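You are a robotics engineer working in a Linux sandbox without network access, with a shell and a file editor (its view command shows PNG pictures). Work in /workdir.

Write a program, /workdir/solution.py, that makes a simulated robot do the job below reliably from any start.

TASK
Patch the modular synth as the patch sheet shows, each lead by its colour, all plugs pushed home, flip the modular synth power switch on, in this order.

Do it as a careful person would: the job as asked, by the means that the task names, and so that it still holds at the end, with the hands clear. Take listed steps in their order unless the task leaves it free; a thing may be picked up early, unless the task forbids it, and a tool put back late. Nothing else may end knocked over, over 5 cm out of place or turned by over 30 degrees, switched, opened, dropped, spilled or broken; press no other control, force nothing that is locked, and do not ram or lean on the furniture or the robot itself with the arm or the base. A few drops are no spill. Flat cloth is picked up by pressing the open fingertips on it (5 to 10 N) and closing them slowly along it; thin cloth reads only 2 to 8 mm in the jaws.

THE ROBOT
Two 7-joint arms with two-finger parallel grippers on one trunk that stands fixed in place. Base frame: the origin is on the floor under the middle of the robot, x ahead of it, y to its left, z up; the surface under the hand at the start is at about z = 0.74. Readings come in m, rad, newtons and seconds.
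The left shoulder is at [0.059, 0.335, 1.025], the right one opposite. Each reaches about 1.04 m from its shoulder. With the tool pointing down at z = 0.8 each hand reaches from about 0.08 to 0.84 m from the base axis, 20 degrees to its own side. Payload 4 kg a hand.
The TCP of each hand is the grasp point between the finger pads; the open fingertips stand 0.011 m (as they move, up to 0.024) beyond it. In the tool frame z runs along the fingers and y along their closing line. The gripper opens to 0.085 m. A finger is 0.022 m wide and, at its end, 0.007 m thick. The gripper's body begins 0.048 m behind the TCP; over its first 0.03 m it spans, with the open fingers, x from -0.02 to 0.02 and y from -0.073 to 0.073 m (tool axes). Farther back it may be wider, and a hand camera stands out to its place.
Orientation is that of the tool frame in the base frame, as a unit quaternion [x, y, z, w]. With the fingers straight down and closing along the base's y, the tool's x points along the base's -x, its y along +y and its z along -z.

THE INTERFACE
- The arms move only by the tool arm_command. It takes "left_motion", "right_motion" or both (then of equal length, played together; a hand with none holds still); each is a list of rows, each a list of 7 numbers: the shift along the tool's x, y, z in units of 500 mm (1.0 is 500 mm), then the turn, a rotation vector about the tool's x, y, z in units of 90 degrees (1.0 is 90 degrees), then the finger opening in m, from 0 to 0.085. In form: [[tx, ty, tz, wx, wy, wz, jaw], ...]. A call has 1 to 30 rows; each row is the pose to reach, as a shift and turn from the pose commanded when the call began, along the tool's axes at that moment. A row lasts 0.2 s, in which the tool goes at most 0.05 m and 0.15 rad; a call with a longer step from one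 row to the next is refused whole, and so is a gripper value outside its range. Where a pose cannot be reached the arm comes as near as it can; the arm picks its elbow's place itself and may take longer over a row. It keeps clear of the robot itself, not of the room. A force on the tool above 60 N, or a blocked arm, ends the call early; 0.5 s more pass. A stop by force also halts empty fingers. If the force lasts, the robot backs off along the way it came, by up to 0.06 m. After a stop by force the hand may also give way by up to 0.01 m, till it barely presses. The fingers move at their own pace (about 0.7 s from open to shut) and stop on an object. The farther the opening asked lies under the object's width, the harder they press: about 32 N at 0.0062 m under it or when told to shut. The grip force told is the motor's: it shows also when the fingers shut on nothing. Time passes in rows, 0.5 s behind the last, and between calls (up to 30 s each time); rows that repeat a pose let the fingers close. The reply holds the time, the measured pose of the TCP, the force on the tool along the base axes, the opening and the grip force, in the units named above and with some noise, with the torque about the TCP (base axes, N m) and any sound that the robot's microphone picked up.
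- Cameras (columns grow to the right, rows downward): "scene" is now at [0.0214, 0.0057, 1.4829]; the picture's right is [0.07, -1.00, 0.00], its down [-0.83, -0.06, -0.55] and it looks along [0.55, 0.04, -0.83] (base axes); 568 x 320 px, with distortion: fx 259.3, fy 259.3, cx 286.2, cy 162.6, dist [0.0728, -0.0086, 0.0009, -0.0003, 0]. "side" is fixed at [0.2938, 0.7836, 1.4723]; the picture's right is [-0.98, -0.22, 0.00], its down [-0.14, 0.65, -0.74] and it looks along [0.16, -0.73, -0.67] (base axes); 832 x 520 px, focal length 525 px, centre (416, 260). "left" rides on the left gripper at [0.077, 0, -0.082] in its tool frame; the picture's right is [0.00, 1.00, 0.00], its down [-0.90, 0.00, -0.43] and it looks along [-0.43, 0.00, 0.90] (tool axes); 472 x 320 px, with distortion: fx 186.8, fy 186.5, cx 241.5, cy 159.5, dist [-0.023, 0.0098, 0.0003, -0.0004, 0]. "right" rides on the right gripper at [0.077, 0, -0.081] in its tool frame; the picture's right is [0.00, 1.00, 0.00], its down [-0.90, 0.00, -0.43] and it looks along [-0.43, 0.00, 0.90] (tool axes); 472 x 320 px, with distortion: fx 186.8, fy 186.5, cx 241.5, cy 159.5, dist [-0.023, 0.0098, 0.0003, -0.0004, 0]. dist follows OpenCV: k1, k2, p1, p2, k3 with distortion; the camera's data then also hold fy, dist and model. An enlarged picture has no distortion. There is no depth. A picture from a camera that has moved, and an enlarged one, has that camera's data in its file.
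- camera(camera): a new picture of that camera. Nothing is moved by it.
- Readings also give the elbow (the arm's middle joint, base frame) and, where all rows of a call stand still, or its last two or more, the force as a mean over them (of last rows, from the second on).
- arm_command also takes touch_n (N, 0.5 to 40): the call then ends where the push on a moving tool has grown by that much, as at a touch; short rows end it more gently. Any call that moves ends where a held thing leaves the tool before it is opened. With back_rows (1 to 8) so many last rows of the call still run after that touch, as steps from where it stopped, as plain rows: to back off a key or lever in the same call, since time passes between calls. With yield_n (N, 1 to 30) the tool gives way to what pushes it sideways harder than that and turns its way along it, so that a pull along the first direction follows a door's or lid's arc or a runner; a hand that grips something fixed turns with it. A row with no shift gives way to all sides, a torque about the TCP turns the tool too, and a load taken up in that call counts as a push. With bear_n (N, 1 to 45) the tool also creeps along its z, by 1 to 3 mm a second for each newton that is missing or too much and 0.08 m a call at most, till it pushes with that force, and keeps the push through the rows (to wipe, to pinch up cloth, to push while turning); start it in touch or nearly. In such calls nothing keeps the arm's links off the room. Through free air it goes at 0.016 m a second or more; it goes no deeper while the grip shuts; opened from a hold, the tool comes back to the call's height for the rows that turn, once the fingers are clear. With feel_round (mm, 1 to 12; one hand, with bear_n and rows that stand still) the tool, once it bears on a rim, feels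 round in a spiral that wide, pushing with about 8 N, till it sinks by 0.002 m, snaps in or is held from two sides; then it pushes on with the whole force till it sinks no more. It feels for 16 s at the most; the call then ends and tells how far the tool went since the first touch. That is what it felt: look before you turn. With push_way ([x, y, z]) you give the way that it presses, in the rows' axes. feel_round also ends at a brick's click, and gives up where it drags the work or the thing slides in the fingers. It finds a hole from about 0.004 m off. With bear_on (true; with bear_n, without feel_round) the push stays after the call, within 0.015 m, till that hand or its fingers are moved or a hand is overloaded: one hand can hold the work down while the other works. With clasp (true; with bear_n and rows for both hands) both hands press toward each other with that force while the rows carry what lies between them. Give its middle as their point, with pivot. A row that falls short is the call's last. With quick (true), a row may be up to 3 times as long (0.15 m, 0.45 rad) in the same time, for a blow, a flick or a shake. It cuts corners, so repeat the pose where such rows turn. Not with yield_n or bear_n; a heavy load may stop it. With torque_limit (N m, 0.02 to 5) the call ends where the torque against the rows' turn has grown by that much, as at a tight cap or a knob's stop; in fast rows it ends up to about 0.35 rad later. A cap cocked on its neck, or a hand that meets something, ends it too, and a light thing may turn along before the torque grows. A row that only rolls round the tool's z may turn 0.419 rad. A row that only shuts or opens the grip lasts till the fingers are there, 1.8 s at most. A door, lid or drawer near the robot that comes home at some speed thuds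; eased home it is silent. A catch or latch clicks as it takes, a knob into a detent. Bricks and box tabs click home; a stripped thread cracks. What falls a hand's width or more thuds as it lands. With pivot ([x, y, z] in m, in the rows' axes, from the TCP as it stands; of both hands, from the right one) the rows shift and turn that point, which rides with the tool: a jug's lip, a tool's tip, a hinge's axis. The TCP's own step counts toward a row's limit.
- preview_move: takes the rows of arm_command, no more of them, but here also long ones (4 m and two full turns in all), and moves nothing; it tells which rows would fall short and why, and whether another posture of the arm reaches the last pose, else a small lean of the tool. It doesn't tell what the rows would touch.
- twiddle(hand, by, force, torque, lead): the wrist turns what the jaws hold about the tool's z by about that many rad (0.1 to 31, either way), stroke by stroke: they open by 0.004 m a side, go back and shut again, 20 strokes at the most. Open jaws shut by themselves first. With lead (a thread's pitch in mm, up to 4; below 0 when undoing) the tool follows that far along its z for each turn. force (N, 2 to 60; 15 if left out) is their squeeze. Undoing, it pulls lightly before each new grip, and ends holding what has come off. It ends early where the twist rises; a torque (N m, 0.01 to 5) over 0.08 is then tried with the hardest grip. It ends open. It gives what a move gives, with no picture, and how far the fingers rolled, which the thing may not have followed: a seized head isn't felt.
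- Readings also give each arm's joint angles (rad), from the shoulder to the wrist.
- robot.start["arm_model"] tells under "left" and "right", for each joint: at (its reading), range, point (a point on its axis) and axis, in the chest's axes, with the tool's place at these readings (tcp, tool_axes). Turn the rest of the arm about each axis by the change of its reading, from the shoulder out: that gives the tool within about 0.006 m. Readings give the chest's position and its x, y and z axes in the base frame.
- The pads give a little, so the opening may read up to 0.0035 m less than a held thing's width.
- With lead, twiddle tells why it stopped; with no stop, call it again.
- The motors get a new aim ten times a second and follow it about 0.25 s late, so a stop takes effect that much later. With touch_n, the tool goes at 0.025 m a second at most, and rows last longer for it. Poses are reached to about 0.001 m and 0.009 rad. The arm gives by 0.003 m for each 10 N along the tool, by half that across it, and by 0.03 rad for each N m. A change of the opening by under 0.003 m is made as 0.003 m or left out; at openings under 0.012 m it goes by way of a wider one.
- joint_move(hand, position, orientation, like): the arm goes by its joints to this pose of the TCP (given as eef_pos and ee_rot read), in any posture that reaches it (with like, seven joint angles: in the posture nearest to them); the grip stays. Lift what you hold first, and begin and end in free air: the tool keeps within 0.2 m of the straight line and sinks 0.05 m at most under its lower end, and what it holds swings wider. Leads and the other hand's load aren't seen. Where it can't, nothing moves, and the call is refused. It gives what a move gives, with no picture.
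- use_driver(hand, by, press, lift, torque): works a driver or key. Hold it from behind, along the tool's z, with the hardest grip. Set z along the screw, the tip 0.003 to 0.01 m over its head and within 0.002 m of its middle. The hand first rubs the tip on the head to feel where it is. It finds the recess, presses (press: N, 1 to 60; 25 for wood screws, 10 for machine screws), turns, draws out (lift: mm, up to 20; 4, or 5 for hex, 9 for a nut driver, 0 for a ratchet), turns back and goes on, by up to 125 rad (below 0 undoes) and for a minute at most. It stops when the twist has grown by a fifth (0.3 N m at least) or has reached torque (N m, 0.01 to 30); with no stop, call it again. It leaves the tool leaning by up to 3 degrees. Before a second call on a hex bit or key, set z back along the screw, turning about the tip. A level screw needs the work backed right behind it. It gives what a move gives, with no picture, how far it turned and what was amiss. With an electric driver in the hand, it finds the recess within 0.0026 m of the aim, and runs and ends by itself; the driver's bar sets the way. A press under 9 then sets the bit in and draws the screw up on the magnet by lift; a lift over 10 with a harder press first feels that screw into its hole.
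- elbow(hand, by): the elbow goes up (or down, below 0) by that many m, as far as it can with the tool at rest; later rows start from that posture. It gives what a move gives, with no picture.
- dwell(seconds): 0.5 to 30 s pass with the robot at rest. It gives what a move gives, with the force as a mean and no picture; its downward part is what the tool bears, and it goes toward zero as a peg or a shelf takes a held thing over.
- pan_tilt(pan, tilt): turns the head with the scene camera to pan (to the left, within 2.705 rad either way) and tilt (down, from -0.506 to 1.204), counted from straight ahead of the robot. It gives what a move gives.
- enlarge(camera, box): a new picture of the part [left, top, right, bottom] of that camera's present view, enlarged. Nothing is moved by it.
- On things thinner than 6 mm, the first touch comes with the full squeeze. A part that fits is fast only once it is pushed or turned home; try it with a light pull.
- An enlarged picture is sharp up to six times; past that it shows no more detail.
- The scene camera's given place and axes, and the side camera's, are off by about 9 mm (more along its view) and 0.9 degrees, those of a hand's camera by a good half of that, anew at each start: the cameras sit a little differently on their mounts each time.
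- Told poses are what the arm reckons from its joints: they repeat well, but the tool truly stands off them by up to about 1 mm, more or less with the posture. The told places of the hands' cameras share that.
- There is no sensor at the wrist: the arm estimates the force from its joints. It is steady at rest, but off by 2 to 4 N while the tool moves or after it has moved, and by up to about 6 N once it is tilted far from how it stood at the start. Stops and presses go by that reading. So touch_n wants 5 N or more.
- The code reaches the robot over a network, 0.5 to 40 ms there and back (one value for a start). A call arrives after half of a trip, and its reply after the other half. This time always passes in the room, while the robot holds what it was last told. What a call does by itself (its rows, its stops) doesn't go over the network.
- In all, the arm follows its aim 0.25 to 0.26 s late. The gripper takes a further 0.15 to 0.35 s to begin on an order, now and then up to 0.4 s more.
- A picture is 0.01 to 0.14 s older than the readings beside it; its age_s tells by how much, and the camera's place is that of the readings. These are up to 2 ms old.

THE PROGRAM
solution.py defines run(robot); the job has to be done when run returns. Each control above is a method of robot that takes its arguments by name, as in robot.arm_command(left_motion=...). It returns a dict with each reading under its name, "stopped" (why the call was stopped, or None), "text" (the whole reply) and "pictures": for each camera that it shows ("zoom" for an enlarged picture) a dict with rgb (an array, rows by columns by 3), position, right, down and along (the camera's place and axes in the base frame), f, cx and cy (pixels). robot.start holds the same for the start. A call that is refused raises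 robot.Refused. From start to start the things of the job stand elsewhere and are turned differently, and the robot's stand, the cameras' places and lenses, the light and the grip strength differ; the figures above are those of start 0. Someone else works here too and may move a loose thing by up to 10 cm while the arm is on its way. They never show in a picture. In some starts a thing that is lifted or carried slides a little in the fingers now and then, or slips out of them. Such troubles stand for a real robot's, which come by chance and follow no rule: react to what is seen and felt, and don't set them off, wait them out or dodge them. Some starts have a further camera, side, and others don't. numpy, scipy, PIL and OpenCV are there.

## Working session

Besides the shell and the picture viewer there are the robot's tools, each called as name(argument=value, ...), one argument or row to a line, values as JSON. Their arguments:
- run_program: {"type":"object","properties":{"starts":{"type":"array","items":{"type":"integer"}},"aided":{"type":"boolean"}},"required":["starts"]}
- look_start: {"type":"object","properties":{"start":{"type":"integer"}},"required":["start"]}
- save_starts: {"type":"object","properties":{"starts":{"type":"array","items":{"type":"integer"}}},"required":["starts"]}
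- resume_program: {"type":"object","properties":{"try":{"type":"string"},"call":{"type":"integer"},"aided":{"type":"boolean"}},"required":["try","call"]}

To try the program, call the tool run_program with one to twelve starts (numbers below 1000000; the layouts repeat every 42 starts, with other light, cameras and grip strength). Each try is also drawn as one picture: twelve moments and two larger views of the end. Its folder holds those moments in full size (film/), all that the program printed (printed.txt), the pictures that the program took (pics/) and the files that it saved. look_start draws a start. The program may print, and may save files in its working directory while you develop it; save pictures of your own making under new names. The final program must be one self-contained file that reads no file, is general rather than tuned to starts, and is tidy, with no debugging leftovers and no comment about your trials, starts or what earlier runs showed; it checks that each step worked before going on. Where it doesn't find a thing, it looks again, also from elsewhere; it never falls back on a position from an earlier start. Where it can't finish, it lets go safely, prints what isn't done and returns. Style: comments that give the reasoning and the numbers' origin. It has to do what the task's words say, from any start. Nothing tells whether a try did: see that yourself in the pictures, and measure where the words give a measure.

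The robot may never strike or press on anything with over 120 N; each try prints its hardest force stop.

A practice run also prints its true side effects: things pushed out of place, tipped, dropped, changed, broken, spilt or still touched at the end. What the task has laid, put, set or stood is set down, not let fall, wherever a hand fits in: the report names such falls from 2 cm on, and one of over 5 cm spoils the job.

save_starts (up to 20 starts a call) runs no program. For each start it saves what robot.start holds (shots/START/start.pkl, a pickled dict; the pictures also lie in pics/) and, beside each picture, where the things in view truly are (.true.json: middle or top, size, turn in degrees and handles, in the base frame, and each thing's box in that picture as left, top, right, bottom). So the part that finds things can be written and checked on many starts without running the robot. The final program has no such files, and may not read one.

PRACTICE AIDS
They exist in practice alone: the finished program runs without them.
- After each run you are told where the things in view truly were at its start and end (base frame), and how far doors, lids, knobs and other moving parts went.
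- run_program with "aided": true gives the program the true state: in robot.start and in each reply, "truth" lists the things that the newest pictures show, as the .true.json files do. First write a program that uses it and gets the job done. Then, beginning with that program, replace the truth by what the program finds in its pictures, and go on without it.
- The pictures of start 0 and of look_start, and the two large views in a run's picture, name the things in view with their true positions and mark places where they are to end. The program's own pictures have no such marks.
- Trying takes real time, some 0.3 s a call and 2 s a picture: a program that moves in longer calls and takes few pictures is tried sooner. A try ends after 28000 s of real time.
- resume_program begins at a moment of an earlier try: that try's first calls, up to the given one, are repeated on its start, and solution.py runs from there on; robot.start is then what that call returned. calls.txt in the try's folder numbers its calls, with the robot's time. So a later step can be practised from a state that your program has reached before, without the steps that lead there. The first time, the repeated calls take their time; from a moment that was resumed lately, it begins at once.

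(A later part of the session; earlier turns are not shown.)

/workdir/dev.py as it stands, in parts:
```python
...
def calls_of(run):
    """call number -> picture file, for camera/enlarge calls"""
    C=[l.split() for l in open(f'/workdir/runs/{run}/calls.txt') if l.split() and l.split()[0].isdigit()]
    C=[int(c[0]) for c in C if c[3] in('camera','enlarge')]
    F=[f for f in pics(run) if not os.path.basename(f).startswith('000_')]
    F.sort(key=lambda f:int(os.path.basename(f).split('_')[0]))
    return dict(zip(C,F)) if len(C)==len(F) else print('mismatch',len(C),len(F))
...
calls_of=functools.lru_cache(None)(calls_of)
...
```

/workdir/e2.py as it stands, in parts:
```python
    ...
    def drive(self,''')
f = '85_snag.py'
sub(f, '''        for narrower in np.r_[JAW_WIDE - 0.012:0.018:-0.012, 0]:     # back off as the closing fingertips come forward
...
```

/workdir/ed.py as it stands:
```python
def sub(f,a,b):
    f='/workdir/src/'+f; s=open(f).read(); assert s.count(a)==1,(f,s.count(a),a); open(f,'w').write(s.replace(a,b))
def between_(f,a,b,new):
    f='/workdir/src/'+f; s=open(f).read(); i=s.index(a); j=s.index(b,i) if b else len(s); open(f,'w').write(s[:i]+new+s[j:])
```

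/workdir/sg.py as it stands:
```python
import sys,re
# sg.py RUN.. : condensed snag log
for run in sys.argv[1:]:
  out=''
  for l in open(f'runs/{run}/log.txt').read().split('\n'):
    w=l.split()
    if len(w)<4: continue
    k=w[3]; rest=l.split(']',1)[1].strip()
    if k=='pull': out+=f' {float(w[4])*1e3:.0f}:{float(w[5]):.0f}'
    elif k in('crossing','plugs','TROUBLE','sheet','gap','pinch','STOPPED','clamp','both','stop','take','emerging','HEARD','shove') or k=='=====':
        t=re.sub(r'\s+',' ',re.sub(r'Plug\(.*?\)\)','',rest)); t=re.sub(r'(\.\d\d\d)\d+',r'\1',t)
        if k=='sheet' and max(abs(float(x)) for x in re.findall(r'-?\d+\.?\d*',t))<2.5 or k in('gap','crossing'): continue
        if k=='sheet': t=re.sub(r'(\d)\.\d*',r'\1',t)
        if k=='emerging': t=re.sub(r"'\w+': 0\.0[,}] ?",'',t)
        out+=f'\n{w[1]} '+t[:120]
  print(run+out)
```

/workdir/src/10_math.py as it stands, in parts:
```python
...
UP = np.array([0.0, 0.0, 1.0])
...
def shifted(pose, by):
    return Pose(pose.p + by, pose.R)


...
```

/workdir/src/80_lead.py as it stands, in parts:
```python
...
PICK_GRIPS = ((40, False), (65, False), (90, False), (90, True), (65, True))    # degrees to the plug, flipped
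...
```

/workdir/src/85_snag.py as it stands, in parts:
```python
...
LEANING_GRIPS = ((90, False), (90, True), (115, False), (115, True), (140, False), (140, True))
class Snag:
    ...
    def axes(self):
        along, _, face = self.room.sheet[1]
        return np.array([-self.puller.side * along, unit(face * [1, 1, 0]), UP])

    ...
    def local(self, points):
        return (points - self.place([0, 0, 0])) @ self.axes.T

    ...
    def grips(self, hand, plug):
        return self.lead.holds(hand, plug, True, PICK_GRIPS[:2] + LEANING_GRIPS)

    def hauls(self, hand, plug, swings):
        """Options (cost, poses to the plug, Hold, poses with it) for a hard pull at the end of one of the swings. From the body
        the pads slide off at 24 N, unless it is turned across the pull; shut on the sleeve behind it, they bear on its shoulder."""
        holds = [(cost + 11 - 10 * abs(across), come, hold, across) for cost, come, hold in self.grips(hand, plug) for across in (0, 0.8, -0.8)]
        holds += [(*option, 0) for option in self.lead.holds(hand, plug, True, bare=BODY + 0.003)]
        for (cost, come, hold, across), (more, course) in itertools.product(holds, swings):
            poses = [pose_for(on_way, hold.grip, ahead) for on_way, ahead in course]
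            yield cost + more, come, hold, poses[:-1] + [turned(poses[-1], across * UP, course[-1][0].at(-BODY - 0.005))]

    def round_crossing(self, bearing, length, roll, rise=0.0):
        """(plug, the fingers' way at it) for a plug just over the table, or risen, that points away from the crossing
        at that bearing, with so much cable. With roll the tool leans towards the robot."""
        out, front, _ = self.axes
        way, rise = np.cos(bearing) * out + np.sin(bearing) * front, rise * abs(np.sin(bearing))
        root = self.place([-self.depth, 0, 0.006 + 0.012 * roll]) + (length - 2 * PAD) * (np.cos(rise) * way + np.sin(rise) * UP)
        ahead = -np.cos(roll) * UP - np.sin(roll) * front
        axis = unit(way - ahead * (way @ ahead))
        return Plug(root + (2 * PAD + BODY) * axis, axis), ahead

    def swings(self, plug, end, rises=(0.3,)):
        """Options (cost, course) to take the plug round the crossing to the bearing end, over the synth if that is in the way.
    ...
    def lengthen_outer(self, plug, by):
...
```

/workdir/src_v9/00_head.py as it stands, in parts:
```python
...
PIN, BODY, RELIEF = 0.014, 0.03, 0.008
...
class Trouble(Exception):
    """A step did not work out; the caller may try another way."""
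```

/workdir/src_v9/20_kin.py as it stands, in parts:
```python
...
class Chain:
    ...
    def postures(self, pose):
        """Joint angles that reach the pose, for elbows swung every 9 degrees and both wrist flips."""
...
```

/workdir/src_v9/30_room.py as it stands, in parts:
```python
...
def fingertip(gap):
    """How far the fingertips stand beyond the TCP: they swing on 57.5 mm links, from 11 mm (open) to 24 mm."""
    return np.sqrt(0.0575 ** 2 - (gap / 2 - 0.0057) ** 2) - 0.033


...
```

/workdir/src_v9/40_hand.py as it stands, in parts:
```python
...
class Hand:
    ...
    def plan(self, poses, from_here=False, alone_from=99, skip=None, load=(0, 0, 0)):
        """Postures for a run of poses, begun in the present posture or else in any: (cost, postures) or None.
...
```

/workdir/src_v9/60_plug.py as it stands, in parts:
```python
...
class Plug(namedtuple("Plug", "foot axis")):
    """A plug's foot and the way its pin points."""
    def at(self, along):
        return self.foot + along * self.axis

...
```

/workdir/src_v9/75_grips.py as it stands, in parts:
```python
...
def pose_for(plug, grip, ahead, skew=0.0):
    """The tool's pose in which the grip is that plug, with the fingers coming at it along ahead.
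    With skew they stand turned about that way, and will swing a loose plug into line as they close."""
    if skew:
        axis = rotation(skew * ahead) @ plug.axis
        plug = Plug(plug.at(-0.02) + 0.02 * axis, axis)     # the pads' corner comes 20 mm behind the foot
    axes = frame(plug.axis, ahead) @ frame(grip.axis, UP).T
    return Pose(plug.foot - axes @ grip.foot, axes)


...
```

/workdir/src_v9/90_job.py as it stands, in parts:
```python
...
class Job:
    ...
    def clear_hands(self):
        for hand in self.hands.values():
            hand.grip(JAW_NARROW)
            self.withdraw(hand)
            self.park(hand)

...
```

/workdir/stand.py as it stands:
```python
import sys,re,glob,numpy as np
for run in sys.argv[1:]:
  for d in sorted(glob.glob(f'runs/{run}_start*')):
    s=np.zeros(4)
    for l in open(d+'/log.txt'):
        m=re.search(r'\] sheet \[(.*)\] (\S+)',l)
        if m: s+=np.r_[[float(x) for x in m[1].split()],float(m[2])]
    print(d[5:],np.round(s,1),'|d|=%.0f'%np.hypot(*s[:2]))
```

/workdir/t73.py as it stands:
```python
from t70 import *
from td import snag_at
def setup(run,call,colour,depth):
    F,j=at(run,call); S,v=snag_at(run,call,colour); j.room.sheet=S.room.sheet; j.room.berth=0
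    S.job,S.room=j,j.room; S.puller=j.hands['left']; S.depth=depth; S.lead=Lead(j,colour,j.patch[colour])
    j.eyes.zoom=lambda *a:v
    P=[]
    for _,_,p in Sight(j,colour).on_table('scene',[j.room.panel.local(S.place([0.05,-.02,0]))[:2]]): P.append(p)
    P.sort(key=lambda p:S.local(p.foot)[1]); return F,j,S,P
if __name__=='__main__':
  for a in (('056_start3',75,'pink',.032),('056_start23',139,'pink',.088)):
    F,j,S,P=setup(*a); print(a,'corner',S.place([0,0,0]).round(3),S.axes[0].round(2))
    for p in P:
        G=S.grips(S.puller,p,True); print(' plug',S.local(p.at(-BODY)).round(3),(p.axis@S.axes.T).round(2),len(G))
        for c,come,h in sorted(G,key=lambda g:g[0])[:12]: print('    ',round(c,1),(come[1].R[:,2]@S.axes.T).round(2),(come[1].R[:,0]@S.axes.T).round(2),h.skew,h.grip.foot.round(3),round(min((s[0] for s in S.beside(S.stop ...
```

resume_program(
  try="060_start80",
  call=101,
)

```text
start 80: the program ran to its end; ended at 1060 s after 628 calls; force stops 0; side effects: none; picture: runs/062_start80/film.png
truly, at the start (base frame, m): yellow patch lead middle [0.331, 0.302, 0.743]; yellow plug middle [0.368, 0.472, 0.746], turned -17.0 degrees; yellow plug middle [0.295, 0.132, 0.746], turned -17.0 degrees; blue patch lead middle [0.29, -0.216, 0.743]; blue plug middle [0.3, -0.042, 0.746], turned -8.0 degrees; blue plug middle [0.278, -0.389, 0.746], turned -8.0 degrees; green patch lead middle [0.292, 0.231, 0.743]; green plug middle [0.306, 0.404, 0.746], turned -9.0 degrees; green plug middle [0.278, 0.057, 0.746], turned -8.0 degrees; red patch lead middle [0.323, -0.102, 0.743]; red plug middle [0.329, 0.072, 0.746], turned -6.0 degrees; red plug middle [0.317, -0.275, 0.746], turned -5.0 degrees; purple patch lead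 middle [0.693, 0.206, 0.744]; purple plug middle [0.722, 0.376, 0.746], turned -14.0 degrees; purple plug middle [0.663, 0.035, 0.746], turned 170.0 degrees; orange patch lead middle [0.592, -0.126, 0.743]
truly, at the end (base frame, m): yellow patch lead middle [0.331, 0.302, 0.743]; yellow plug middle [0.368, 0.472, 0.746], turned -17.0 degrees; yellow plug middle [0.295, 0.132, 0.746], turned -17.0 degrees; blue patch lead middle [0.29, -0.216, 0.743]; blue plug middle [0.3, -0.042, 0.746], turned -8.0 degrees; blue plug middle [0.278, -0.389, 0.746], turned -8.0 degrees; green patch lead middle [0.292, 0.231, 0.743]; green plug middle [0.306, 0.404, 0.746], turned -9.0 degrees; green plug middle [0.278, 0.057, 0.746], turned -8.0 degrees; red patch lead middle [0.323, -0.102, 0.743]; red plug middle [0.329, 0.072, 0.746], turned -6.0 degrees; red plug middle [0.317, -0.275, 0.746], turned -5.0 degrees; purple patch lead middle [0.765, 0.334, 0.748]; purple plug middle [0.765, 0.422, 0.752], turned 71.0 degrees; purple plug middle [0.749, 0.406, 0.746], turned 6.0 degrees; orange patch lead middle [0.592, -0.126, 0.743]
```

```bash
cd /workdir; python sg.py 062_start80 | cut -c1-200; cat runs/062_start80/printed.txt; python stand.py 062
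```

```text
062_start80
c106 emerging {'red': 0.01, 'purple': 1.0, 'pink': 0.85}
c109 plugs ['purple'] [ 0.03 -0.041 0.002] [0.128 0.019 0.002] 0.039 0.080 0.171
c109 take left 21.302 [ 0.000 0.000 -1. ] -0.55 0.034 [ 0.699 -0.335 -0.631]
c127 sheet [ 1 -3 0] 0
c127 stop right 8.848 [ 0.353 -0.612 -0.707] 8:2 10:8 13:13 17:15
c139 STOPPED stopped in row 4 (left hand): the held thing left the tool; the commanded pose is now the measured one
c146 TROUBLE the plug slipped from the left hand
c157 sheet [ 5 -3 -0] -1
c159 plugs ['purple'] [ 0.036 -0.006 0.002] [0.137 0.035 0.002] 0.038 0.077 0.181
c159 take left 13.359 [-0. 0.000 -1. ] 0 0.022 [ 0.572 -0.509 -0.642]
c175 sheet [ 0 -3 -0] 0
c175 stop right 6.072 [ 0.353 -0.612 -0.707] 6:3 9:9 12:12 15:16
c187 STOPPED stopped in row 5 (left hand): the held thing left the tool; the commanded pose is now the measured one
c194 TROUBLE the plug slipped from the left hand
c205 sheet [ 5 -4 -0] -1
c207 plugs ['purple'] [ 0.038 -0.012 0.002] [0.140 0.051 0.002] 0.038 0.079 0.187
c207 take left 14.169 [ 0.000 -0.000 -1. ] 0 0.022 [ 0.560 -0.522 -0.642]
c223 sheet [-0 -2 0] 0
c223 stop right 6.199 [ 0.353 -0.612 -0.707] 8:3 10:5 13:9 19:13 24:15
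c236 STOPPED stopped in row 4 (left hand): the held thing left the tool; the commanded pose is now the measured one
c243 TROUBLE the plug slipped from the left hand
c253 sheet [ 5 -4 -0 ] -2
c255 plugs ['purple'] [ 0.036 -0.01 0.002] [0.139 0.069 0.002] 0.041 0.079 0.194
c255 take left 15.284 [ 0.000 -0.000 -1. ] 0 0.022 [ 0.542 -0.541 -0.642]
c273 sheet [-0 -3 0] 0
c273 stop right 6.984 [ 0.353 -0.612 -0.707] 5:4 7:9 10:12 17:14
c285 STOPPED stopped in row 4 (left hand): the held thing left the tool; the commanded pose is now the measured one
c292 TROUBLE the plug slipped from the left hand
c304 sheet [ 6 -4 0] -1
c306 plugs ['purple'] [ 0.030 -0.015 0.002] [0.153 0.084 0.002] 0.039 0.073 0.210
c306 take left 21.401 [ 0. -0.000 -1. ] 0 0.022 [ 0.170 -0.756 -0.631]
c324 sheet [-0 -4 0] 0
c324 stop right 5.899 [ 0.212 -0.791 -0.573] 4:6 6:12 7:17 10:23
c336 STOPPED stopped in row 3 (left hand): the held thing left the tool; the commanded pose is now the measured one
c344 TROUBLE the plug slipped from the left hand
c355 sheet [ 1 -5 -0] 0
c357 plugs ['purple'] [ 0.031 -0.013 0.002] [0.157 0.077 0.002] 0.038 0.072 0.210
c357 take left 16.554 [ 0.000 -0.000 -1. ] 0 0.022 [ 0.539 -0.543 -0.642]
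c373 sheet [-0 -3 0] 0
c373 stop right 8.657 [ 0.353 -0.612 -0.707] 3:4 5:9 8:13
c385 STOPPED stopped in row 5 (left hand): the held thing left the tool; the commanded pose is now the measured one
c392 TROUBLE the plug slipped from the left hand
c403 sheet [ 6 -2 -0] -1
c405 plugs ['purple'] [ 0.027 -0.018 0.002] [0.155 0.088 0.002] 0.041 0.071 0.215
c405 take left 25.497 [ 0. -0.000 -1. ] 0 0.022 [ 0.319 -0.752 -0.575]
c424 sheet [-1 -6 0] 1
c424 stop right 6.579 [ 0.234 -0.875 -0.422] 3:4 5:10 7:15 28:12 45:7 48:12 66:11 76:10 83:13 89:17 99:17 130:8
c464 sheet [-1 8 -0] -4
c466 plugs ['purple'] [ 0.136 -0.010 0.002] [-0.004 0.098 0.002] 0.041 0.186 0.105
c467 take left 2.421 [ 0.001 -0.000 -1. ] 0 0.022 [ 0.295 -0.007 -0.955]
c491 sheet [ 0 5 -0 ] -0
c493 plugs ['purple'] [ 0.113 -0.008 0.002] [0.065 0.016 0.002] 0.034 0.154 0.101
c495 clamp 11.099 [ 0.065 -0.009 0.013] [ 0.389 -0.774 -0.497]
c509 both 0.003 [-2.8 1.4 4.4]
c513 sheet [ 3 5 -0] -1
c513 stop right 7.724 [ 0.409 -0.709 -0.573] 3:6 6:14 9:16 20:16 23:22 31:22 35:26 41:28 55:27 119:1 128:2
c545 sheet [ 6 96 -0] -13
c558 sheet [ 18 -14 0] -4
c559 shove [-0.094 0.140 0.000]
c559 stop left 1.458 [-0.453 -0.784 -0.422]
c581 sheet [-25 -34 0] 5
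c583 plugs ['purple'] [0.054 0.104 0.002] [0.004 0.112 0.002] 0.005 0.133 0.113
c584 take left 1.881 [ 0.000 -0.000 -1. ] 0 0.022 [ 0.152 -0.394 -0.906]
c611 plugs ['purple'] [0.068 0.081 0.002] [0.053 0.107 0.002] 0.005 0.110 0.136
c612 take left 2.850 [ 0. 0.000 -1. ] 0 0.022 [ 0.365 0.266 -0.891]
c639 plugs ['purple'] [0.094 0.065 0.002] [0.067 0.087 0.002] 0.005 0.123 0.114
c640 take left 1.605 [ 0.000 -0.000 -1. ] 0 0.022 [ 0.152 -0.394 -0.906]
c667 plugs ['purple'] [0.099 0.069 0.002] [0.075 0.076 0.002] 0.005 0.130 0.112
c668 take left 2.795 [-0.000 -0.000 -1. ] 0 0.022 [ 0.268 0.348 -0.898 ]
c683 TROUBLE another plug lay under a finger
c695 plugs ['purple'] [0.098 0.068 0.002] [0.076 0.076 0.002] 0.005 0.129 0.113
c696 take left 2.239 [-0. -0.000 -1. ] 0 0.022 [ 0.267 0.348 -0.898]
c710 TROUBLE another plug lay under a finger
062_start80 [ 31.5  14.2  -0.2 -24.3] |d|=35
```

```bash
cd /workdir && cat cp.py | head -30; grep -E "emerging|crossing|touch|shove|crowding" runs/062_start80/log.txt | tail -32 | cut -c1-170; tail -12 runs/062_start80/log.txt | cut -c1-200; head -3 runs/062_start80/calls.txt; ls runs/062_start80/pics | tail -5
```

```text
from dev import *
# cp.py RUN cols c1 c2 ...: montage of the pictures taken at these calls (a-b = range)
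C=calls_of(sys.argv[1]); cols=int(sys.argv[2]); W=1680//cols
cs=[]
for a in sys.argv[3:]:
    if '-' in a:
        x,y=map(int,a.split('-')); cs+=[c for c in C if x<=c<=y]
    else: cs.append(int(a))
ims=[]
for c in cs:
    im=cv2.resize(cv2.imread(C[c]),(W,W*5//8),interpolation=cv2.INTER_AREA); cv2.putText(im,str(c),(5,20),0,0.7,(0,0,255),2); ims.append(im)
tile(ims,cols,'v/a.png'); print(cs)
[329s c214 f0] touch [ 0.      0.0002 -0.0007] False [-4.6  0.   6.8]
[387s c254 f0] crossing ['purple'] 0.041 0
[406s c264 f0] touch [ 0.0005  0.0002 -0.0009] True [-0.5  0.3  2.4]
[466s c305 f0] crossing ['purple'] 0.039 0
[485s c315 f0] touch [ 0.0004 -0.0002 -0.0009] False [-3.3  2.1  5.9]
[542s c356 f0] crossing ['purple'] 0.038 0
[554s c364 f0] touch [-0.0004 -0.0005 -0.001 ] True [-1.8  0.8  1.9]
[613s c404 f0] crossing ['purple'] 0.041 0
[634s c415 f0] touch [-0.      0.0001 -0.0009] True [-2.1  2.5  2.3]
[707s c465 f0] crossing ['purple'] 0.041 0
[707s c467 f0] crowding 0.1138
[721s c475 f0] touch [0.0003 0.0004 0.    ] True [-0.6 -1.1  0.9]
[739s c492 f0] crossing ['purple'] 0.032 0.002
[822s c546 f0] crossing ['purple'] 0.005 0.005
[844s c559 f0] crossing ['purple'] 0.005 0
[844s c559 f0] shove [-0.0941  0.1402  0.0002]
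[888s c582 f0] crossing ['purple'] 0.005 0
[888s c584 f0] crowding 0.1647
[900s c591 f0] touch [ 0.0003  0.     -0.0012] True [-3.   0.1  2.1]
[923s c610 f0] crossing ['purple'] 0.005 0
[923s c612 f0] crowding 0.2916
[937s c620 f0] touch [0.0001 0.0002 0.0003] True [-0.5  0.2  0.8]
[957s c638 f0] crossing ['purple'] 0.005 0.0
[957s c640 f0] crowding 0.097
[969s c647 f0] touch [-0.     -0.0001 -0.0011] True [-0.3  0.8  0.8]
[989s c666 f0] crossing ['purple'] 0.005 0.0
[989s c668 f0] crowding 0.1755
[1004s c677 f0] touch [ 0.0006 -0.0004  0.0085] True [-0.5 -0.2  1.5]
[1024s c694 f0] crossing ['purple'] 0.005 0.0
[1024s c696 f0] crowding 0.1895
[1037s c704 f0] touch [ 0.0004 -0.0007  0.0088] True [-0.2  0.   1.7]
[1057s c722 f0] crossing ['purple'] 0.005 0.0
[1024s c694 f0] crossing ['purple'] 0.005 0.0
[1024s c695 f0] plugs ['purple'] [0.0983 0.0689 0.0027] [0.0762 0.0762 0.0027] 0.005 0.1291 0.1131
[1024s c696 f0] crowding 0.1895
[1024s c696 f0] take left 2.2392 Plug(foot=array([0.0163, 0.    , 0.0321]), axis=array([0.9063, 0.    , 0.4226])) [-0.     -0.0001 -1.    ] 0 0.022 [ 0.2678  0.3484 -0.8983]
[1033s c699 f0] lying [(0.8791558361496843, array([-0.0097, -0.0014,  0.    ]), array([ 0.3483,  0.9374, -0.0005]), [37])]
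[1034s c701 f0] lying [(0.8631084822401129, array([ 0.0004, -0.0003,  0.    ]), array([ 0.3578,  0.9338, -0.0007]), [36])]
[1037s c704 f0] touch [ 0.0004 -0.0007  0.0088] True [-0.2  0.   1.7]
[1044s c710 f0] TROUBLE another plug lay under a finger
[1049s c715 f0] synth ['scene'] [-0.0035 -0.0004  0.0002] 0.0 1.0
[1057s c721 f0] sheet [-0.0049 -0.0128 -0.0013] 0.0057
[1057s c722 f0] crossing ['purple'] 0.005 0.0
[1060s c728 f0] END True Counter()
1 2.0 s arm_command
2 5.9 s joint_move
3 10.7 s joint_move
775_zoom.png
776_zoom.json
776_zoom.png
777_zoom.json
777_zoom.png
```

```bash
cd /workdir && OMP_NUM_THREADS=1 python - <<'EOF'
from dev import *
C=calls_of('062_start80'); print([c for c in C if 490<=c<=730])
EOF
```

```text
mismatch 167 137Traceback (most recent call last):
  File "<stdin>", line 2, in <module>
TypeError: 'NoneType' object is not iterable
```

```bash
cd /workdir && grep -n -A14 "def calls_of" dev.py
```

```text
32:def calls_of(run):
33-    """call number -> picture file, for camera/enlarge calls"""
34-    C=[l.split() for l in open(f'/workdir/runs/{run}/calls.txt') if l.split() and l.split()[0].isdigit()]
35-    C=[int(c[0]) for c in C if c[3] in('camera','enlarge')]
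36-    F=[f for f in pics(run) if not os.path.basename(f).startswith('000_')]
37-    F.sort(key=lambda f:int(os.path.basename(f).split('_')[0]))
38-    return dict(zip(C,F)) if len(C)==len(F) else print('mismatch',len(C),len(F))
39-def vat(run,call,cam):
40-    st=state(run,call); return View(lp(calls_of(run)[call]),cam,st['mounts'][cam],st['whites'][cam])
41-def withmask(v,c): return np.hstack([v.rgb[...,::-1],cv2.cvtColor((v.masks[c]*255).astype(np.uint8),cv2.COLOR_GRAY2BGR)])
42-log=lambda *a: (lambda o: None)(print(f"[{LOG[0]:.0f}s c0 f0]",*[round(float(t),4) if isinstance(t,(float,np.floating)) else t for t in a]))
43-
44-import functools
45-calls_of=functools.lru_cache(None)(calls_of)
46-CAM={'s':'scene','l':'left','r':'right'}
```

```bash
cd /workdir && sed -i "s/return dict(zip(C,F)) if len(C)==len(F) else print('mismatch',len(C),len(F))/return dict(zip(C[::-1],F[::-1]))/" dev.py && OMP_NUM_THREADS=1 python - <<'EOF'
from dev import *
C=calls_of('062_start80'); print(sorted(c for c in C if 490<=c<=730))
EOF
OMP_NUM_THREADS=1 python cp.py 062_start80 3 538 539 544 558 582 583 699 701 722
```

```text
[490, 491, 492, 493, 494, 501, 510, 512, 513, 532, 533, 534, 544, 545, 546, 557, 558, 559, 580, 581, 582, 583, 584, 587, 589, 608, 609, 610, 611, 612, 616, 618, 636, 637, 638, 639, 640, 643, 645, 664, 665, 666, 667, 668, 672, 674, 688, 692, 693, 694, 695, 696, 699, 701, 715, 720, 721, 722, 725, 726, 727, 728]Traceback (most recent call last):
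  File "/workdir/cp.py", line 11, in <module>
    im=cv2.resize(cv2.imread(C[c]),(W,W*5//8),interpolation=cv2.INTER_AREA); cv2.putText(im,str(c),(5,20),0,0.7,(0,0,255),2); ims.append(im)
                             ~^^^
KeyError: 538
```

```bash
cd /workdir && OMP_NUM_THREADS=1 python cp.py 062_start80 3 510 532 533 545 558 583 640 699 727
```

```text
[510, 532, 533, 545, 558, 583, 640, 699, 727]
```

View /workdir/v/a.png

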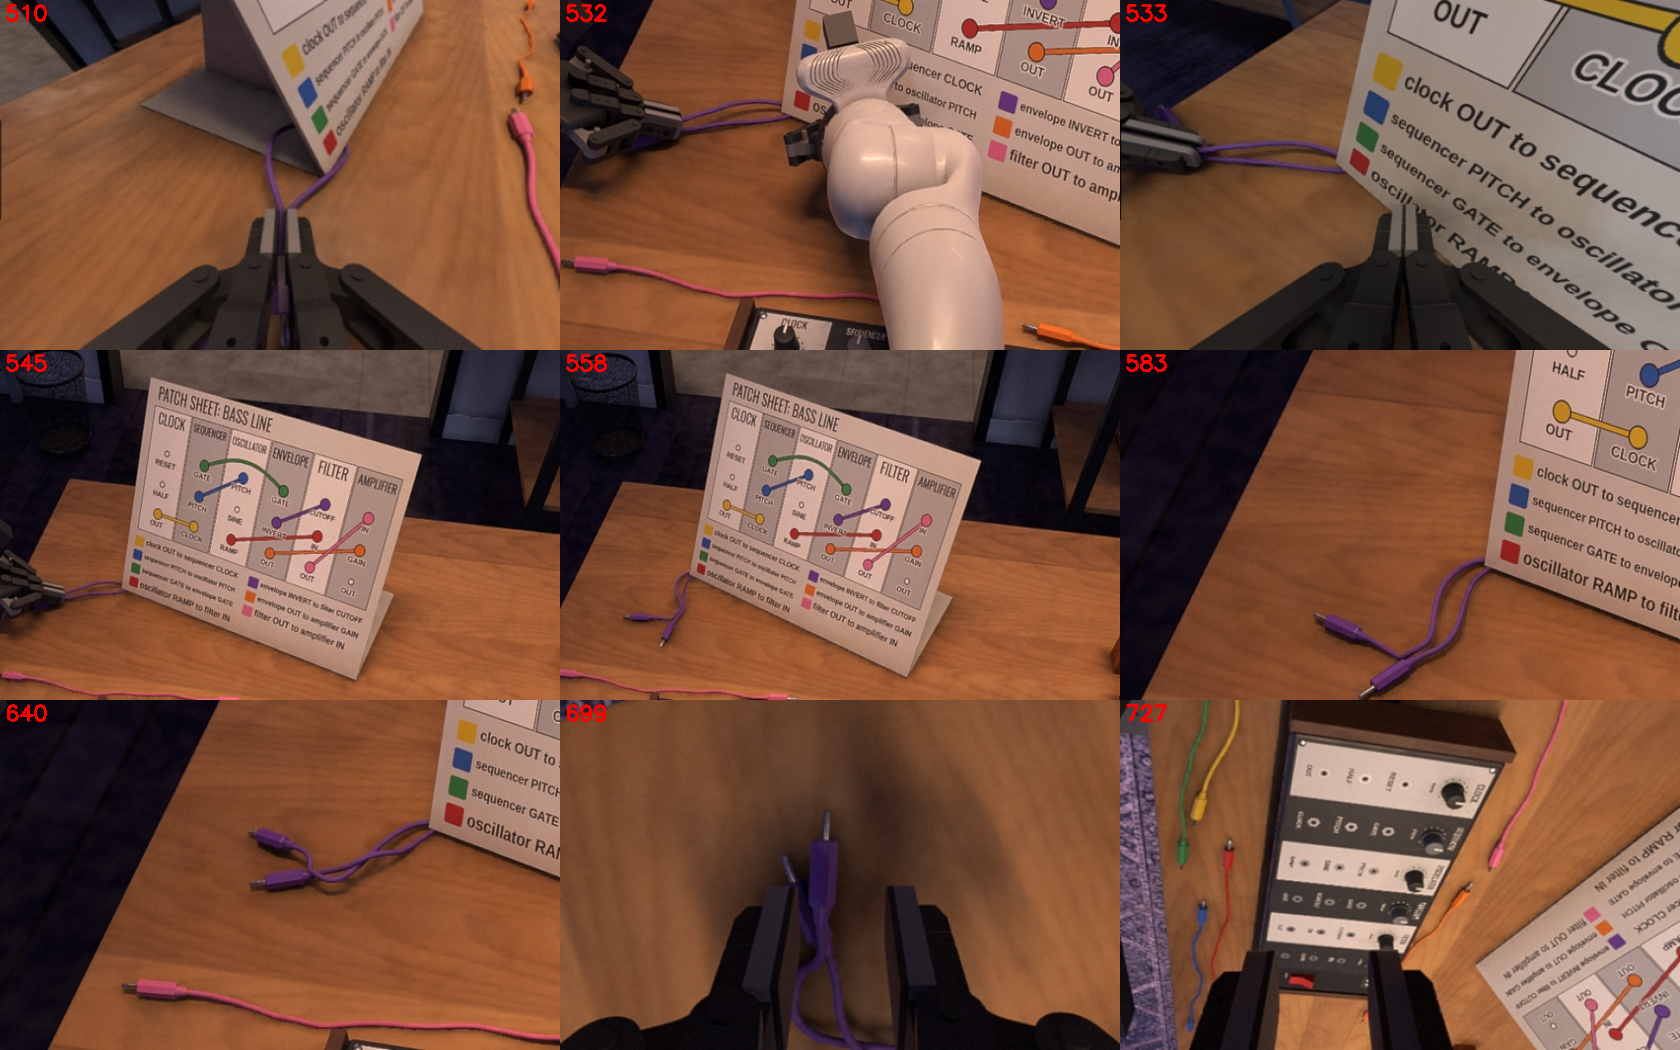

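```bash
cd /workdir && grep -E " take " runs/062_start80/log.txt | cut -c1-190 | head -8; for r in 059_start38 060_start3 060_start45 060_start61 060_start87 060_start23 060_start65; do echo $r; grep -E " take | stop |TROUBLE|clamp|pinch" runs/$r/log.txt | sed -E 's/Plug\(foot=array\(//; s/\), axis=array\(/ /; s/ +/ /g' | cut -c1-150 | head -24; done
```

```text
[172s c109 f0] take left 21.3026 Plug(foot=array([0.0126, 0.    , 0.0154]), axis=array([ 0.6428,  0.    , -0.766 ])) [ 0.0001  0.0004 -1.    ] -0.55 0.0341 [ 0.699  -0.3359 -0.6314]
[250s c159 f0] take left 13.3595 Plug(foot=array([0.0126, 0.    , 0.0154]), axis=array([ 0.6428,  0.    , -0.766 ])) [-0.      0.0001 -1.    ] 0 0.022 [ 0.5723 -0.5092 -0.6428]
[317s c207 f0] take left 14.1692 Plug(foot=array([0.0126, 0.    , 0.0154]), axis=array([ 0.6428,  0.    , -0.766 ])) [ 0.0001 -0.0002 -1.    ] 0 0.022 [ 0.5602 -0.5225 -0.6428]
[387s c255 f0] take left 15.2841 Plug(foot=array([-0.0126,  0.    ,  0.0154]), axis=array([-0.6428,  0.    , -0.766 ])) [ 0.0001 -0.0004 -1.    ] 0 0.022 [ 0.5423 -0.5411 -0.6428]
[466s c306 f0] take left 21.401 Plug(foot=array([0.0126, 0.    , 0.0154]), axis=array([ 0.6428,  0.    , -0.766 ])) [ 0.     -0.0001 -1.    ] 0 0.022 [ 0.1706 -0.7565 -0.6314]
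[542s c357 f0] take left 16.5545 Plug(foot=array([0.0126, 0.    , 0.0154]), axis=array([ 0.6428,  0.    , -0.766 ])) [ 0.0001 -0.0005 -1.    ] 0 0.022 [ 0.5399 -0.5434 -0.6428]
[613s c405 f0] take left 25.4972 Plug(foot=array([-0.0126,  0.    ,  0.0154]), axis=array([-0.6428,  0.    , -0.766 ])) [ 0.     -0.0002 -1.    ] 0 0.022 [ 0.3196 -0.7529 -0.5753]
[707s c467 f0] take left 2.4214 Plug(foot=array([0.019 , 0.    , 0.0199]), axis=array([1., 0., 0.])) [ 0.001  -0.0006 -1.    ] 0 0.022 [ 0.2954 -0.0077 -0.9553]
059_start38
[78s c45 f0] stop left 0.1894 [-0.2868 -0.4967 -0.8192]
[114s c70 f0] take left 3.1803 [0.0163, 0. , 0.0321] [0.9063, 0. , 0.4226])) [-0. 0.0002 -1. ] 0 0.022 [-0.0876 0.4134 -0.9063]
[165s c99 f0] take left 20.4774 [0.0126, 0. , 0.0154] [ 0.6428, 0. , -0.766 ])) [ 0.0001 0.0002 -1. ] -0.55 0.0341 [ 0.2477 -0.7349 -0.6314]
[192s c117 f0] stop right 3.5792 [ 0.212 -0.7912 -0.5736]
[256s c161 f0] take left 1.0116 [0.019 , 0. , 0.0199] [1., 0., 0.])) [ 0. -0. -1.] 0 0.022 [-0. 0. -1.]
[292s c189 f0] clamp 10.9691 [0.0725 0.0268 0.0136] [ 0.3877 -0.6806 -0.6216]
[315s c205 f0] stop right 3.9191 [ 0.2346 -0.8754 -0.4226]
060_start3
[77s c47 f0] take left 8.4469 [0.019 , 0. , 0.0199] [1., 0., 0.])) [ 0.278 -0.1003 -0.9553] 0 0.022 [ 0.2927 -0.0405 -0.9553]
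[116s c84 f0] take left 10.5163 [0.019 , 0. , 0.0199] [1., 0., 0.])) [ 0.294 -0.0303 -0.9553] 0 0.022 [-0. 0. -1.]
[164s c113 f0] take left 15.6205 [0.0126, 0. , 0.0154] [ 0.6428, 0. , -0.766 ])) [ 0.0001 -0.0002 -1. ] 0 0.022 [ 0.1618 -0.7584 -0.6314]
[189s c131 f0] stop right 3.3497 [-0. -0.8192 -0.5736]
[230s c153 f0] TROUBLE the plug slipped from the left hand
[244s c166 f0] take left 14.5422 [0.0126, 0. , 0.0154] [ 0.6428, 0. , -0.766 ])) [ 0. -0.0003 -1. ] 0 0.022 [ 0.1877 -0.7524 -0.6314]
[266s c183 f0] stop right 3.4116 [ 0. -0.7071 -0.7071]
[300s c203 f0] TROUBLE the plug slipped from the left hand
[316s c221 f0] take left 14.6958 [0.0126, 0. , 0.0154] [ 0.6428, 0. , -0.766 ])) [ 0. -0.0003 -1. ] 0 0.022 [ 0.2055 -0.7478 -0.6314]
[335s c237 f0] stop right 2.5163 [ 0. -0.7071 -0.7071]
[370s c255 f0] TROUBLE the plug slipped from the left hand
[386s c273 f0] take left 12.3342 [0.0126, 0. , 0.0154] [ 0.6428, 0. , -0.766 ])) [ 0. -0.0003 -1. ] 0 0.022 [ 0.0291 -0.7655 -0.6428]
[407s c290 f0] stop right 1.7152 [ 0. -0.5736 -0.8192]
[462s c335 f0] take left 9.0129 [0.0163, 0. , 0.0321] [0.9063, 0. , 0.4226])) [ 0.0001 0. -1. ] -0.55 0.0341 [ 0.1608 0.4183 -0.894 ]
[510s c370 f0] clamp 4.1358 [ 0.0782 -0.0049 0.0136] [ 0.2357 -0.747 -0.6216]
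[532s c387 f0] stop right 0.5651 [-0. -0.7071 -0.7071]
[599s c432 f0] stop left 0.9964 [-0. -0.4226 -0.9063]
060_start45
[78s c48 f0] take left 8.3203 [0.019 , 0. , 0.0199] [1., 0., 0.])) [ 0.2807 -0.0925 -0.9553] 0 0.022 [ 0.2935 -0.0349 -0.9553]
[116s c86 f0] take left 5.8417 [0.0163, 0. , 0.0321] [0.9063, 0. , 0.4226])) [-0. -0.0003 -1. ] 0 0.022 [ 0.2176 0.4342 -0.8742]
[161s c115 f0] take left 15.8143 [0.0126, 0. , 0.0154] [ 0.6428, 0. , -0.766 ])) [ 0.0001 -0.0003 -1. ] 0 0.022 [ 0.1817 -0.7539 -0.6314]
[184s c133 f0] stop right 4.1997 [ 0. -0.8192 -0.5736]
[250s c176 f0] take left 1.4367 [0.019 , 0. , 0.0199] [1., 0., 0.])) [ 0.0005 -0.0002 -1. ] 0 0.022 [-0. 0. -1.]
[291s c207 f0] clamp 6.7589 [0.0638 0.0015 0.0136] [ 0.0059 -0.6442 -0.7648]
[307s c222 f0] stop right 3.1787 [ 0.212 -0.7912 -0.5736]
[364s c265 f0] stop left 0.1775 [-0.2113 -0.366 -0.9063]
[398s c289 f0] clamp 7.4757 [0.0711 0.0104 0.0136] [ 0.1055 -0.6355 -0.7648]
[414s c304 f0] stop right 5.4795 [ 0.4532 -0.7849 -0.4226]
[470s c346 f0] stop left 0.2709 [-0.3536 -0.6124 -0.7071]
060_start61
[74s c47 f0] take right 10.487 [0.044 , 0. , 0.0199] [1., 0., 0.])) [ 0.0002 0.0006 -1. ] 0 0.022 [ 0.2918 0.0465 -0.9553]
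[110s c70 f0] pinch 0.0032 [-0.2 0.9 1.6] [-0.1651 -0.8501 -0.5001]
[154s c103 f0] take left 7.0112 [0.0163, 0. , 0.0321] [0.9063, 0. , 0.4226])) [-0. -0. -1.] 0 0.022 [ 0.1455 0.4638 -0.8739]
[176s c109 f0] TROUBLE joint_move was refused (it found no way there; nothing moved)
[191s c123 f0] take left 7.2489 [0.0163, 0. , 0.0321] [0.9063, 0. , 0.4226])) [ 0. 0. -1.] 0 0.022 [ 0.1455 0.4639 -0.8739]
[237s c154 f0] take left 5.6634 [0.0163, 0. , 0.0321] [0.9063, 0. , 0.4226])) [ 0. 0.0001 -1. ] 0.3 0.0286 [-0.0213 0.4221 -0.9063]
[279s c185 f0] clamp 0.916 [ 0.0669 -0.012 0.0136] [ 0.1705 -0.7645 -0.6216]
[304s c201 f0] stop right 0.1952 [ 0. -0.8192 -0.5736]
060_start87
[78s c48 f0] take left 8.4032 [0.019 , 0. , 0.0199] [1., 0., 0.])) [ 0.2805 -0.0932 -0.9553] 0 0.022 [ 0.2931 -0.0381 -0.9553]
[114s c86 f0] take left 5.6516 [0.0163, 0. , 0.0321] [0.9063, 0. , 0.4226])) [-0. -0.0001 -1. ] 0 0.022 [ 0.2256 0.4326 -0.8729]
[158s c114 f0] take left 15.7144 [0.0126, 0. , 0.0154] [ 0.6428, 0. , -0.766 ])) [ 0. -0.0002 -1. ] 0 0.022 [ 0.1692 -0.7568 -0.6314]
[183s c132 f0] stop right 2.2476 [-0. -0.8192 -0.5736]
[247s c177 f0] take left 2.5839 [0.019 , 0. , 0.0199] [1., 0., 0.])) [-0. 0. -1.] 0 0.022 [-0. 0. -1.]
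[291s c207 f0] clamp 6.748 [ 0.0749 -0.0047 0.0136] [ 0.1506 -0.6264 -0.7648]
[312s c223 f0] stop right 3.1682 [ 0.212 -0.7912 -0.5736]
[384s c270 f0] stop left 0.2205 [ 0. -0.4226 -0.9063]
[453s c318 f8] TROUBLE the lead is not to be seen
[491s c348 f17] TROUBLE the lead is not to be seen
[526s c378 f26] TROUBLE the lead is not to be seen
[559s c407 f35] TROUBLE the lead is not to be seen
[592s c437 f44] TROUBLE the lead is not to be seen
[628s c467 f53] TROUBLE the lead is not to be seen
[664s c497 f62] TROUBLE the lead is not to be seen
[703s c536 f71] TROUBLE the lead is not to be seen
[737s c566 f79] TROUBLE the lead is not to be seen
[771s c596 f87] TROUBLE the lead is not to be seen
[803s c625 f94] TROUBLE the lead is not to be seen
[837s c655 f103] TROUBLE the lead is not to be seen
[872s c685 f112] TROUBLE the lead is not to be seen
[904s c714 f121] TROUBLE the lead is not to be seen
[939s c753 f130] TROUBLE the lead is not to be seen
[973s c783 f138] TROUBLE the lead is not to be seen
060_start23
[78s c48 f0] take right 17.4045 [0.044 , 0. , 0.0199] [1., 0., 0.])) [ 0.2874 -0.0689 -0.9553] 0 0.022 [ 0.2943 0.0269 -0.9553]
[120s c73 f0] pinch 0.0043 [-1.2 4.1 0.4] [ 0.0432 -0.9531 -0.2995]
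[158s c105 f0] take right 11.7751 [0.044 , 0. , 0.0199] [1., 0., 0.])) [-0. -0. -1.] 0 0.022 [ 0.2926 0.0417 -0.9553]
[192s c127 f0] pinch 0.0032 [-1.7 1.9 1.3] [ 0.0393 -0.9532 -0.2997]
[233s c161 f0] take left 9.8533 [0.0163, 0. , 0.0321] [0.9063, 0. , 0.4226])) [ 0.0003 0.0005 -1. ] -0.3 0.0286 [ 0.1609 0.4604 -0.873 ]
[287s c199 f0] take left 8.2772 [0.0163, 0. , 0.0169] [ 0.9063, 0. , -0.4226])) [-0. -0.0001 -1. ] -0.55 0.0341 [ 0.2702 -0.3715 -0.8882]
[330s c233 f0] clamp 7.2479 [ 0.0469 -0.0095 0.0136] [ 0.1251 -0.7733 -0.6216]
[356s c250 f0] stop right 2.9203 [ 0. -0.7071 -0.7071]
[476s c322 f0] take left 1.8308 [0.019 , 0. , 0.0199] [1., 0., 0.])) [-0.0002 -0.0002 -1. ] 0 0.022 [-0. 0. -1.]
[532s c362 f0] TROUBLE a plug of the lead under the stand is not to be seen
[564s c387 f0] TROUBLE a plug of the lead under the stand is not to be seen
[599s c412 f0] TROUBLE a plug of the lead under the stand is not to be seen
060_start65
[77s c48 f0] take right 17.3761 [0.044 , 0. , 0.0199] [1., 0., 0.])) [ 0.2869 -0.0708 -0.9553] 0 0.022 [ 0.2945 0.025 -0.9553]
[119s c73 f0] pinch 0.0056 [-1.5 -1.2 1.1] [ 0.0978 -0.9492 -0.299 ]
[165s c110 f0] take right 17.5256 [0.0389, 0. , 0.0427] [0.9063, 0. , 0.4226])) [-0.0001 -0.0001 -1. ] -0.55 0.0341 [ 0.0778 -0.3691 -0.9261]
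[185s c121 f0] TROUBLE the fingers missed the plug
[204s c141 f0] take right 16.5664 [0.0389, 0. , 0.0427] [0.9063, 0. , 0.4226])) [ 0.0001 0.0003 -1. ] -0.3 0.0286 [ 0.0808 -0.3684 -0.9261]
[243s c164 f0] pinch 0.0043 [-1.8 -1.9 0.5] [-0.0128 -0.9542 -0.2987]
[299s c204 f0] TROUBLE a plug of the lead under the stand is not to be seen
[318s c225 f0] take left 10.3454 [0.0163, 0. , 0.0321] [0.9063, 0. , 0.4226])) [ 0.0002 0.0004 -1. ] -0.3 0.0286 [ 0.1801 0.4519 -0.8737]
[341s c238 f0] TROUBLE the fingers missed the plug
[361s c259 f0] take left 11.3561 [0.0163, 0. , 0.0321] [0.9063, 0. , 0.4226])) [-0. -0. -1.] -0.3 0.0286 [ 0.18 0.4519 -0.8737]
[382s c270 f0] TROUBLE the fingers missed the plug
[402s c291 f0] take left 12.0605 [0.0163, 0. , 0.0321] [0.9063, 0. , 0.4226])) [-0.0001 -0.0002 -1. ] -0.3 0.0286 [ 0.1802 0.4519 -0.8737]
[422s c302 f0] TROUBLE the fingers missed the plug
[441s c323 f0] take left 10.4727 [0.0163, 0. , 0.0321] [0.9063, 0. , 0.4226])) [-0.0002 -0.0004 -1. ] -0.3 0.0286 [ 0.1803 0.4519 -0.8736]
[489s c359 f0] take left 10.4259 [-0.0126, 0. , 0.0154] [-0.6428, 0. , -0.766 ])) [ 0. 0. -1.] -0.55 0.0341 [ 0.3909 -0.7151 -0.5795]
```

```bash
cd /workdir && python - <<'EOF'
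from ed import *
between_('85_snag.py',"    def hauls(self, hand, plug, swings):","    def round_crossing(",'''    def hauls(self, hand, plug, swings):
        """Options (cost, poses to the plug, Hold, poses with it) for a hard pull at the end of one of the swings. From the body the pads
        slide off at 24 N; shut on the cable behind it, they bear on its shoulder. Fingers that lean over the body must clear its 10 mm."""
        holds = [(cost + 8 + 8 * self.job.troubles, *rest) for cost, *rest in self.grips(hand, plug)]
        for grip in PICK_GRIPS + LEANING_GRIPS[2:]:
            holds += self.lead.holds(hand, plug, True, [grip], BODY + 0.003 + 0.01 * max(0, np.tan(np.radians(grip[0] - 90))))
        return [(cost + more, come, hold, [pose_for(on_way, hold.grip, ahead) for on_way, ahead in course])
                for (cost, come, hold), (more, course) in itertools.product(holds, swings)]

''')
sub('75_grips.py','''        plug = Plug(plug.at(-0.02) + 0.02 * axis, axis)     # the pads' corner comes 20 mm behind the foot
''','''        hub = max(0.02, (grip.foot - fingertip(0) * UP) @ grip.axis)      # the pads' corner comes 20 mm or more behind the foot
        plug = Plug(plug.at(-hub) + hub * axis, axis)
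''')
EOF
cat > t88.py <<'EOF'
from t73 import *
import time
for a in (('060_start80',101,'purple',.04),('060_start80',160,'purple',.04),('060_start3',112,'pink',.032),('060_start3',165,'pink',.032)):
    t=time.time()
    F,j,S,P=setup(*a); j.clear_hands(); j.room.berth=-.008
    def ta(hand,options,lightly=False,load=(0,0,0)):
        ok=[(cost, come + [shifted(come[1], 0.012 * UP)] + poses, hold) for cost, come, hold, poses in options if len(hand.chain.postures(poses[-1]))]
        print(a,S.local(P[0].at(-BODY)).round(3),len(options),len(ok)); n=0
        for o in sorted(ok,key=lambda o:o[0])[:40]:
            p=hand.plan(o[1],alone_from=0,skip='sheet',load=load); g=o[2].grip
            if p and n<6: n+=1; print('  ',round(o[0],1),p and round(p[0],1),'z',(o[1][-1].R[:,2]@S.axes.T).round(2),g.foot.round(3),g.axis.round(2),o[2].skew)
        raise Trouble()
    S.take_along=ta
    try: S.lengthen_outer(P[0],.08)
    except Trouble: print(time.time()-t)
EOF
OMP_NUM_THREADS=1 python t88.py
```

```text
('060_start80', 101, 'purple', 0.04) [ 0.03  -0.043  0.003] 21 21
   17.1 4.1 z [-0.76 -0.13 -0.63] [0.013 0.    0.015] [ 0.64  0.   -0.77] -0.3
   17.3 4.0 z [-0.76 -0.13 -0.63] [-0.013  0.     0.015] [-0.64  0.   -0.77] -0.3
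   17.6 4.2 z [-0.76 -0.29 -0.58] [0.013 0.    0.015] [ 0.64  0.   -0.77] -0.3
   18.1 4.3 z [-0.76 -0.29 -0.58] [-0.013  0.     0.015] [-0.64  0.   -0.77] -0.3
   18.3 2.2 z [-0.76 -0.13 -0.63] [0.013 0.    0.015] [ 0.64  0.   -0.77] -0.55
   18.6 2.2 z [-0.76 -0.13 -0.63] [-0.013  0.     0.015] [-0.64  0.   -0.77] -0.55
3.908396005630493
('060_start80', 160, 'purple', 0.04) [ 0.04  -0.009  0.003] 54 54
   12.2 1.5 z [-0.76  0.06 -0.64] [0.013 0.    0.015] [ 0.64  0.   -0.77] 0
   12.4 2.0 z [-0.76  0.06 -0.64] [-0.013  0.     0.015] [-0.64  0.   -0.77] 0
   13.4 1.1 z [-0.76 -0.13 -0.63] [0.013 0.    0.015] [ 0.64  0.   -0.77] 0
   13.7 1.6 z [-0.76 -0.13 -0.63] [-0.013  0.     0.015] [-0.64  0.   -0.77] 0
   14.4 1.3 z [-0.76 -0.29 -0.58] [0.013 0.    0.015] [ 0.64  0.   -0.77] 0
   14.6 1.7 z [-0.76 -0.29 -0.58] [-0.013  0.     0.015] [-0.64  0.   -0.77] 0
6.424747467041016
('060_start3', 112, 'pink', 0.032) [ 0.028 -0.018  0.003] 54 42
   13.3 2.0 z [-0.76 -0.13 -0.63] [0.013 0.    0.015] [ 0.64  0.   -0.77] 0
   13.5 2.0 z [-0.76 -0.13 -0.63] [-0.013  0.     0.015] [-0.64  0.   -0.77] 0
   14.9 1.8 z [-0.76 -0.29 -0.58] [0.013 0.    0.015] [ 0.64  0.   -0.77] 0
   15.3 2.0 z [-0.76 -0.29 -0.58] [-0.013  0.     0.015] [-0.64  0.   -0.77] 0
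   16.8 2.6 z [-0.76 -0.13 -0.63] [0.013 0.    0.015] [ 0.64  0.   -0.77] -0.3
   16.8 2.6 z [-0.76 -0.13 -0.63] [0.013 0.    0.015] [ 0.64  0.   -0.77] 0.3
6.1903650760650635
('060_start3', 165, 'pink', 0.032) [ 0.031 -0.023  0.003] 39 39
   12.7 1.7 z [-0.76 -0.13 -0.63] [0.013 0.    0.015] [ 0.64  0.   -0.77] 0
   12.9 2.0 z [-0.76 -0.13 -0.63] [-0.013  0.     0.015] [-0.64  0.   -0.77] 0
   14.6 1.6 z [-0.76 -0.29 -0.58] [0.013 0.    0.015] [ 0.64  0.   -0.77] 0
   15.0 1.9 z [-0.76 -0.29 -0.58] [-0.013  0.     0.015] [-0.64  0.   -0.77] 0
   16.2 1.6 z [-0.76 -0.13 -0.63] [0.013 0.    0.015] [ 0.64  0.   -0.77] -0.3
   16.4 1.9 z [-0.76 -0.13 -0.63] [-0.013  0.     0.015] [-0.64  0.   -0.77] -0.3
5.84784722328186
```

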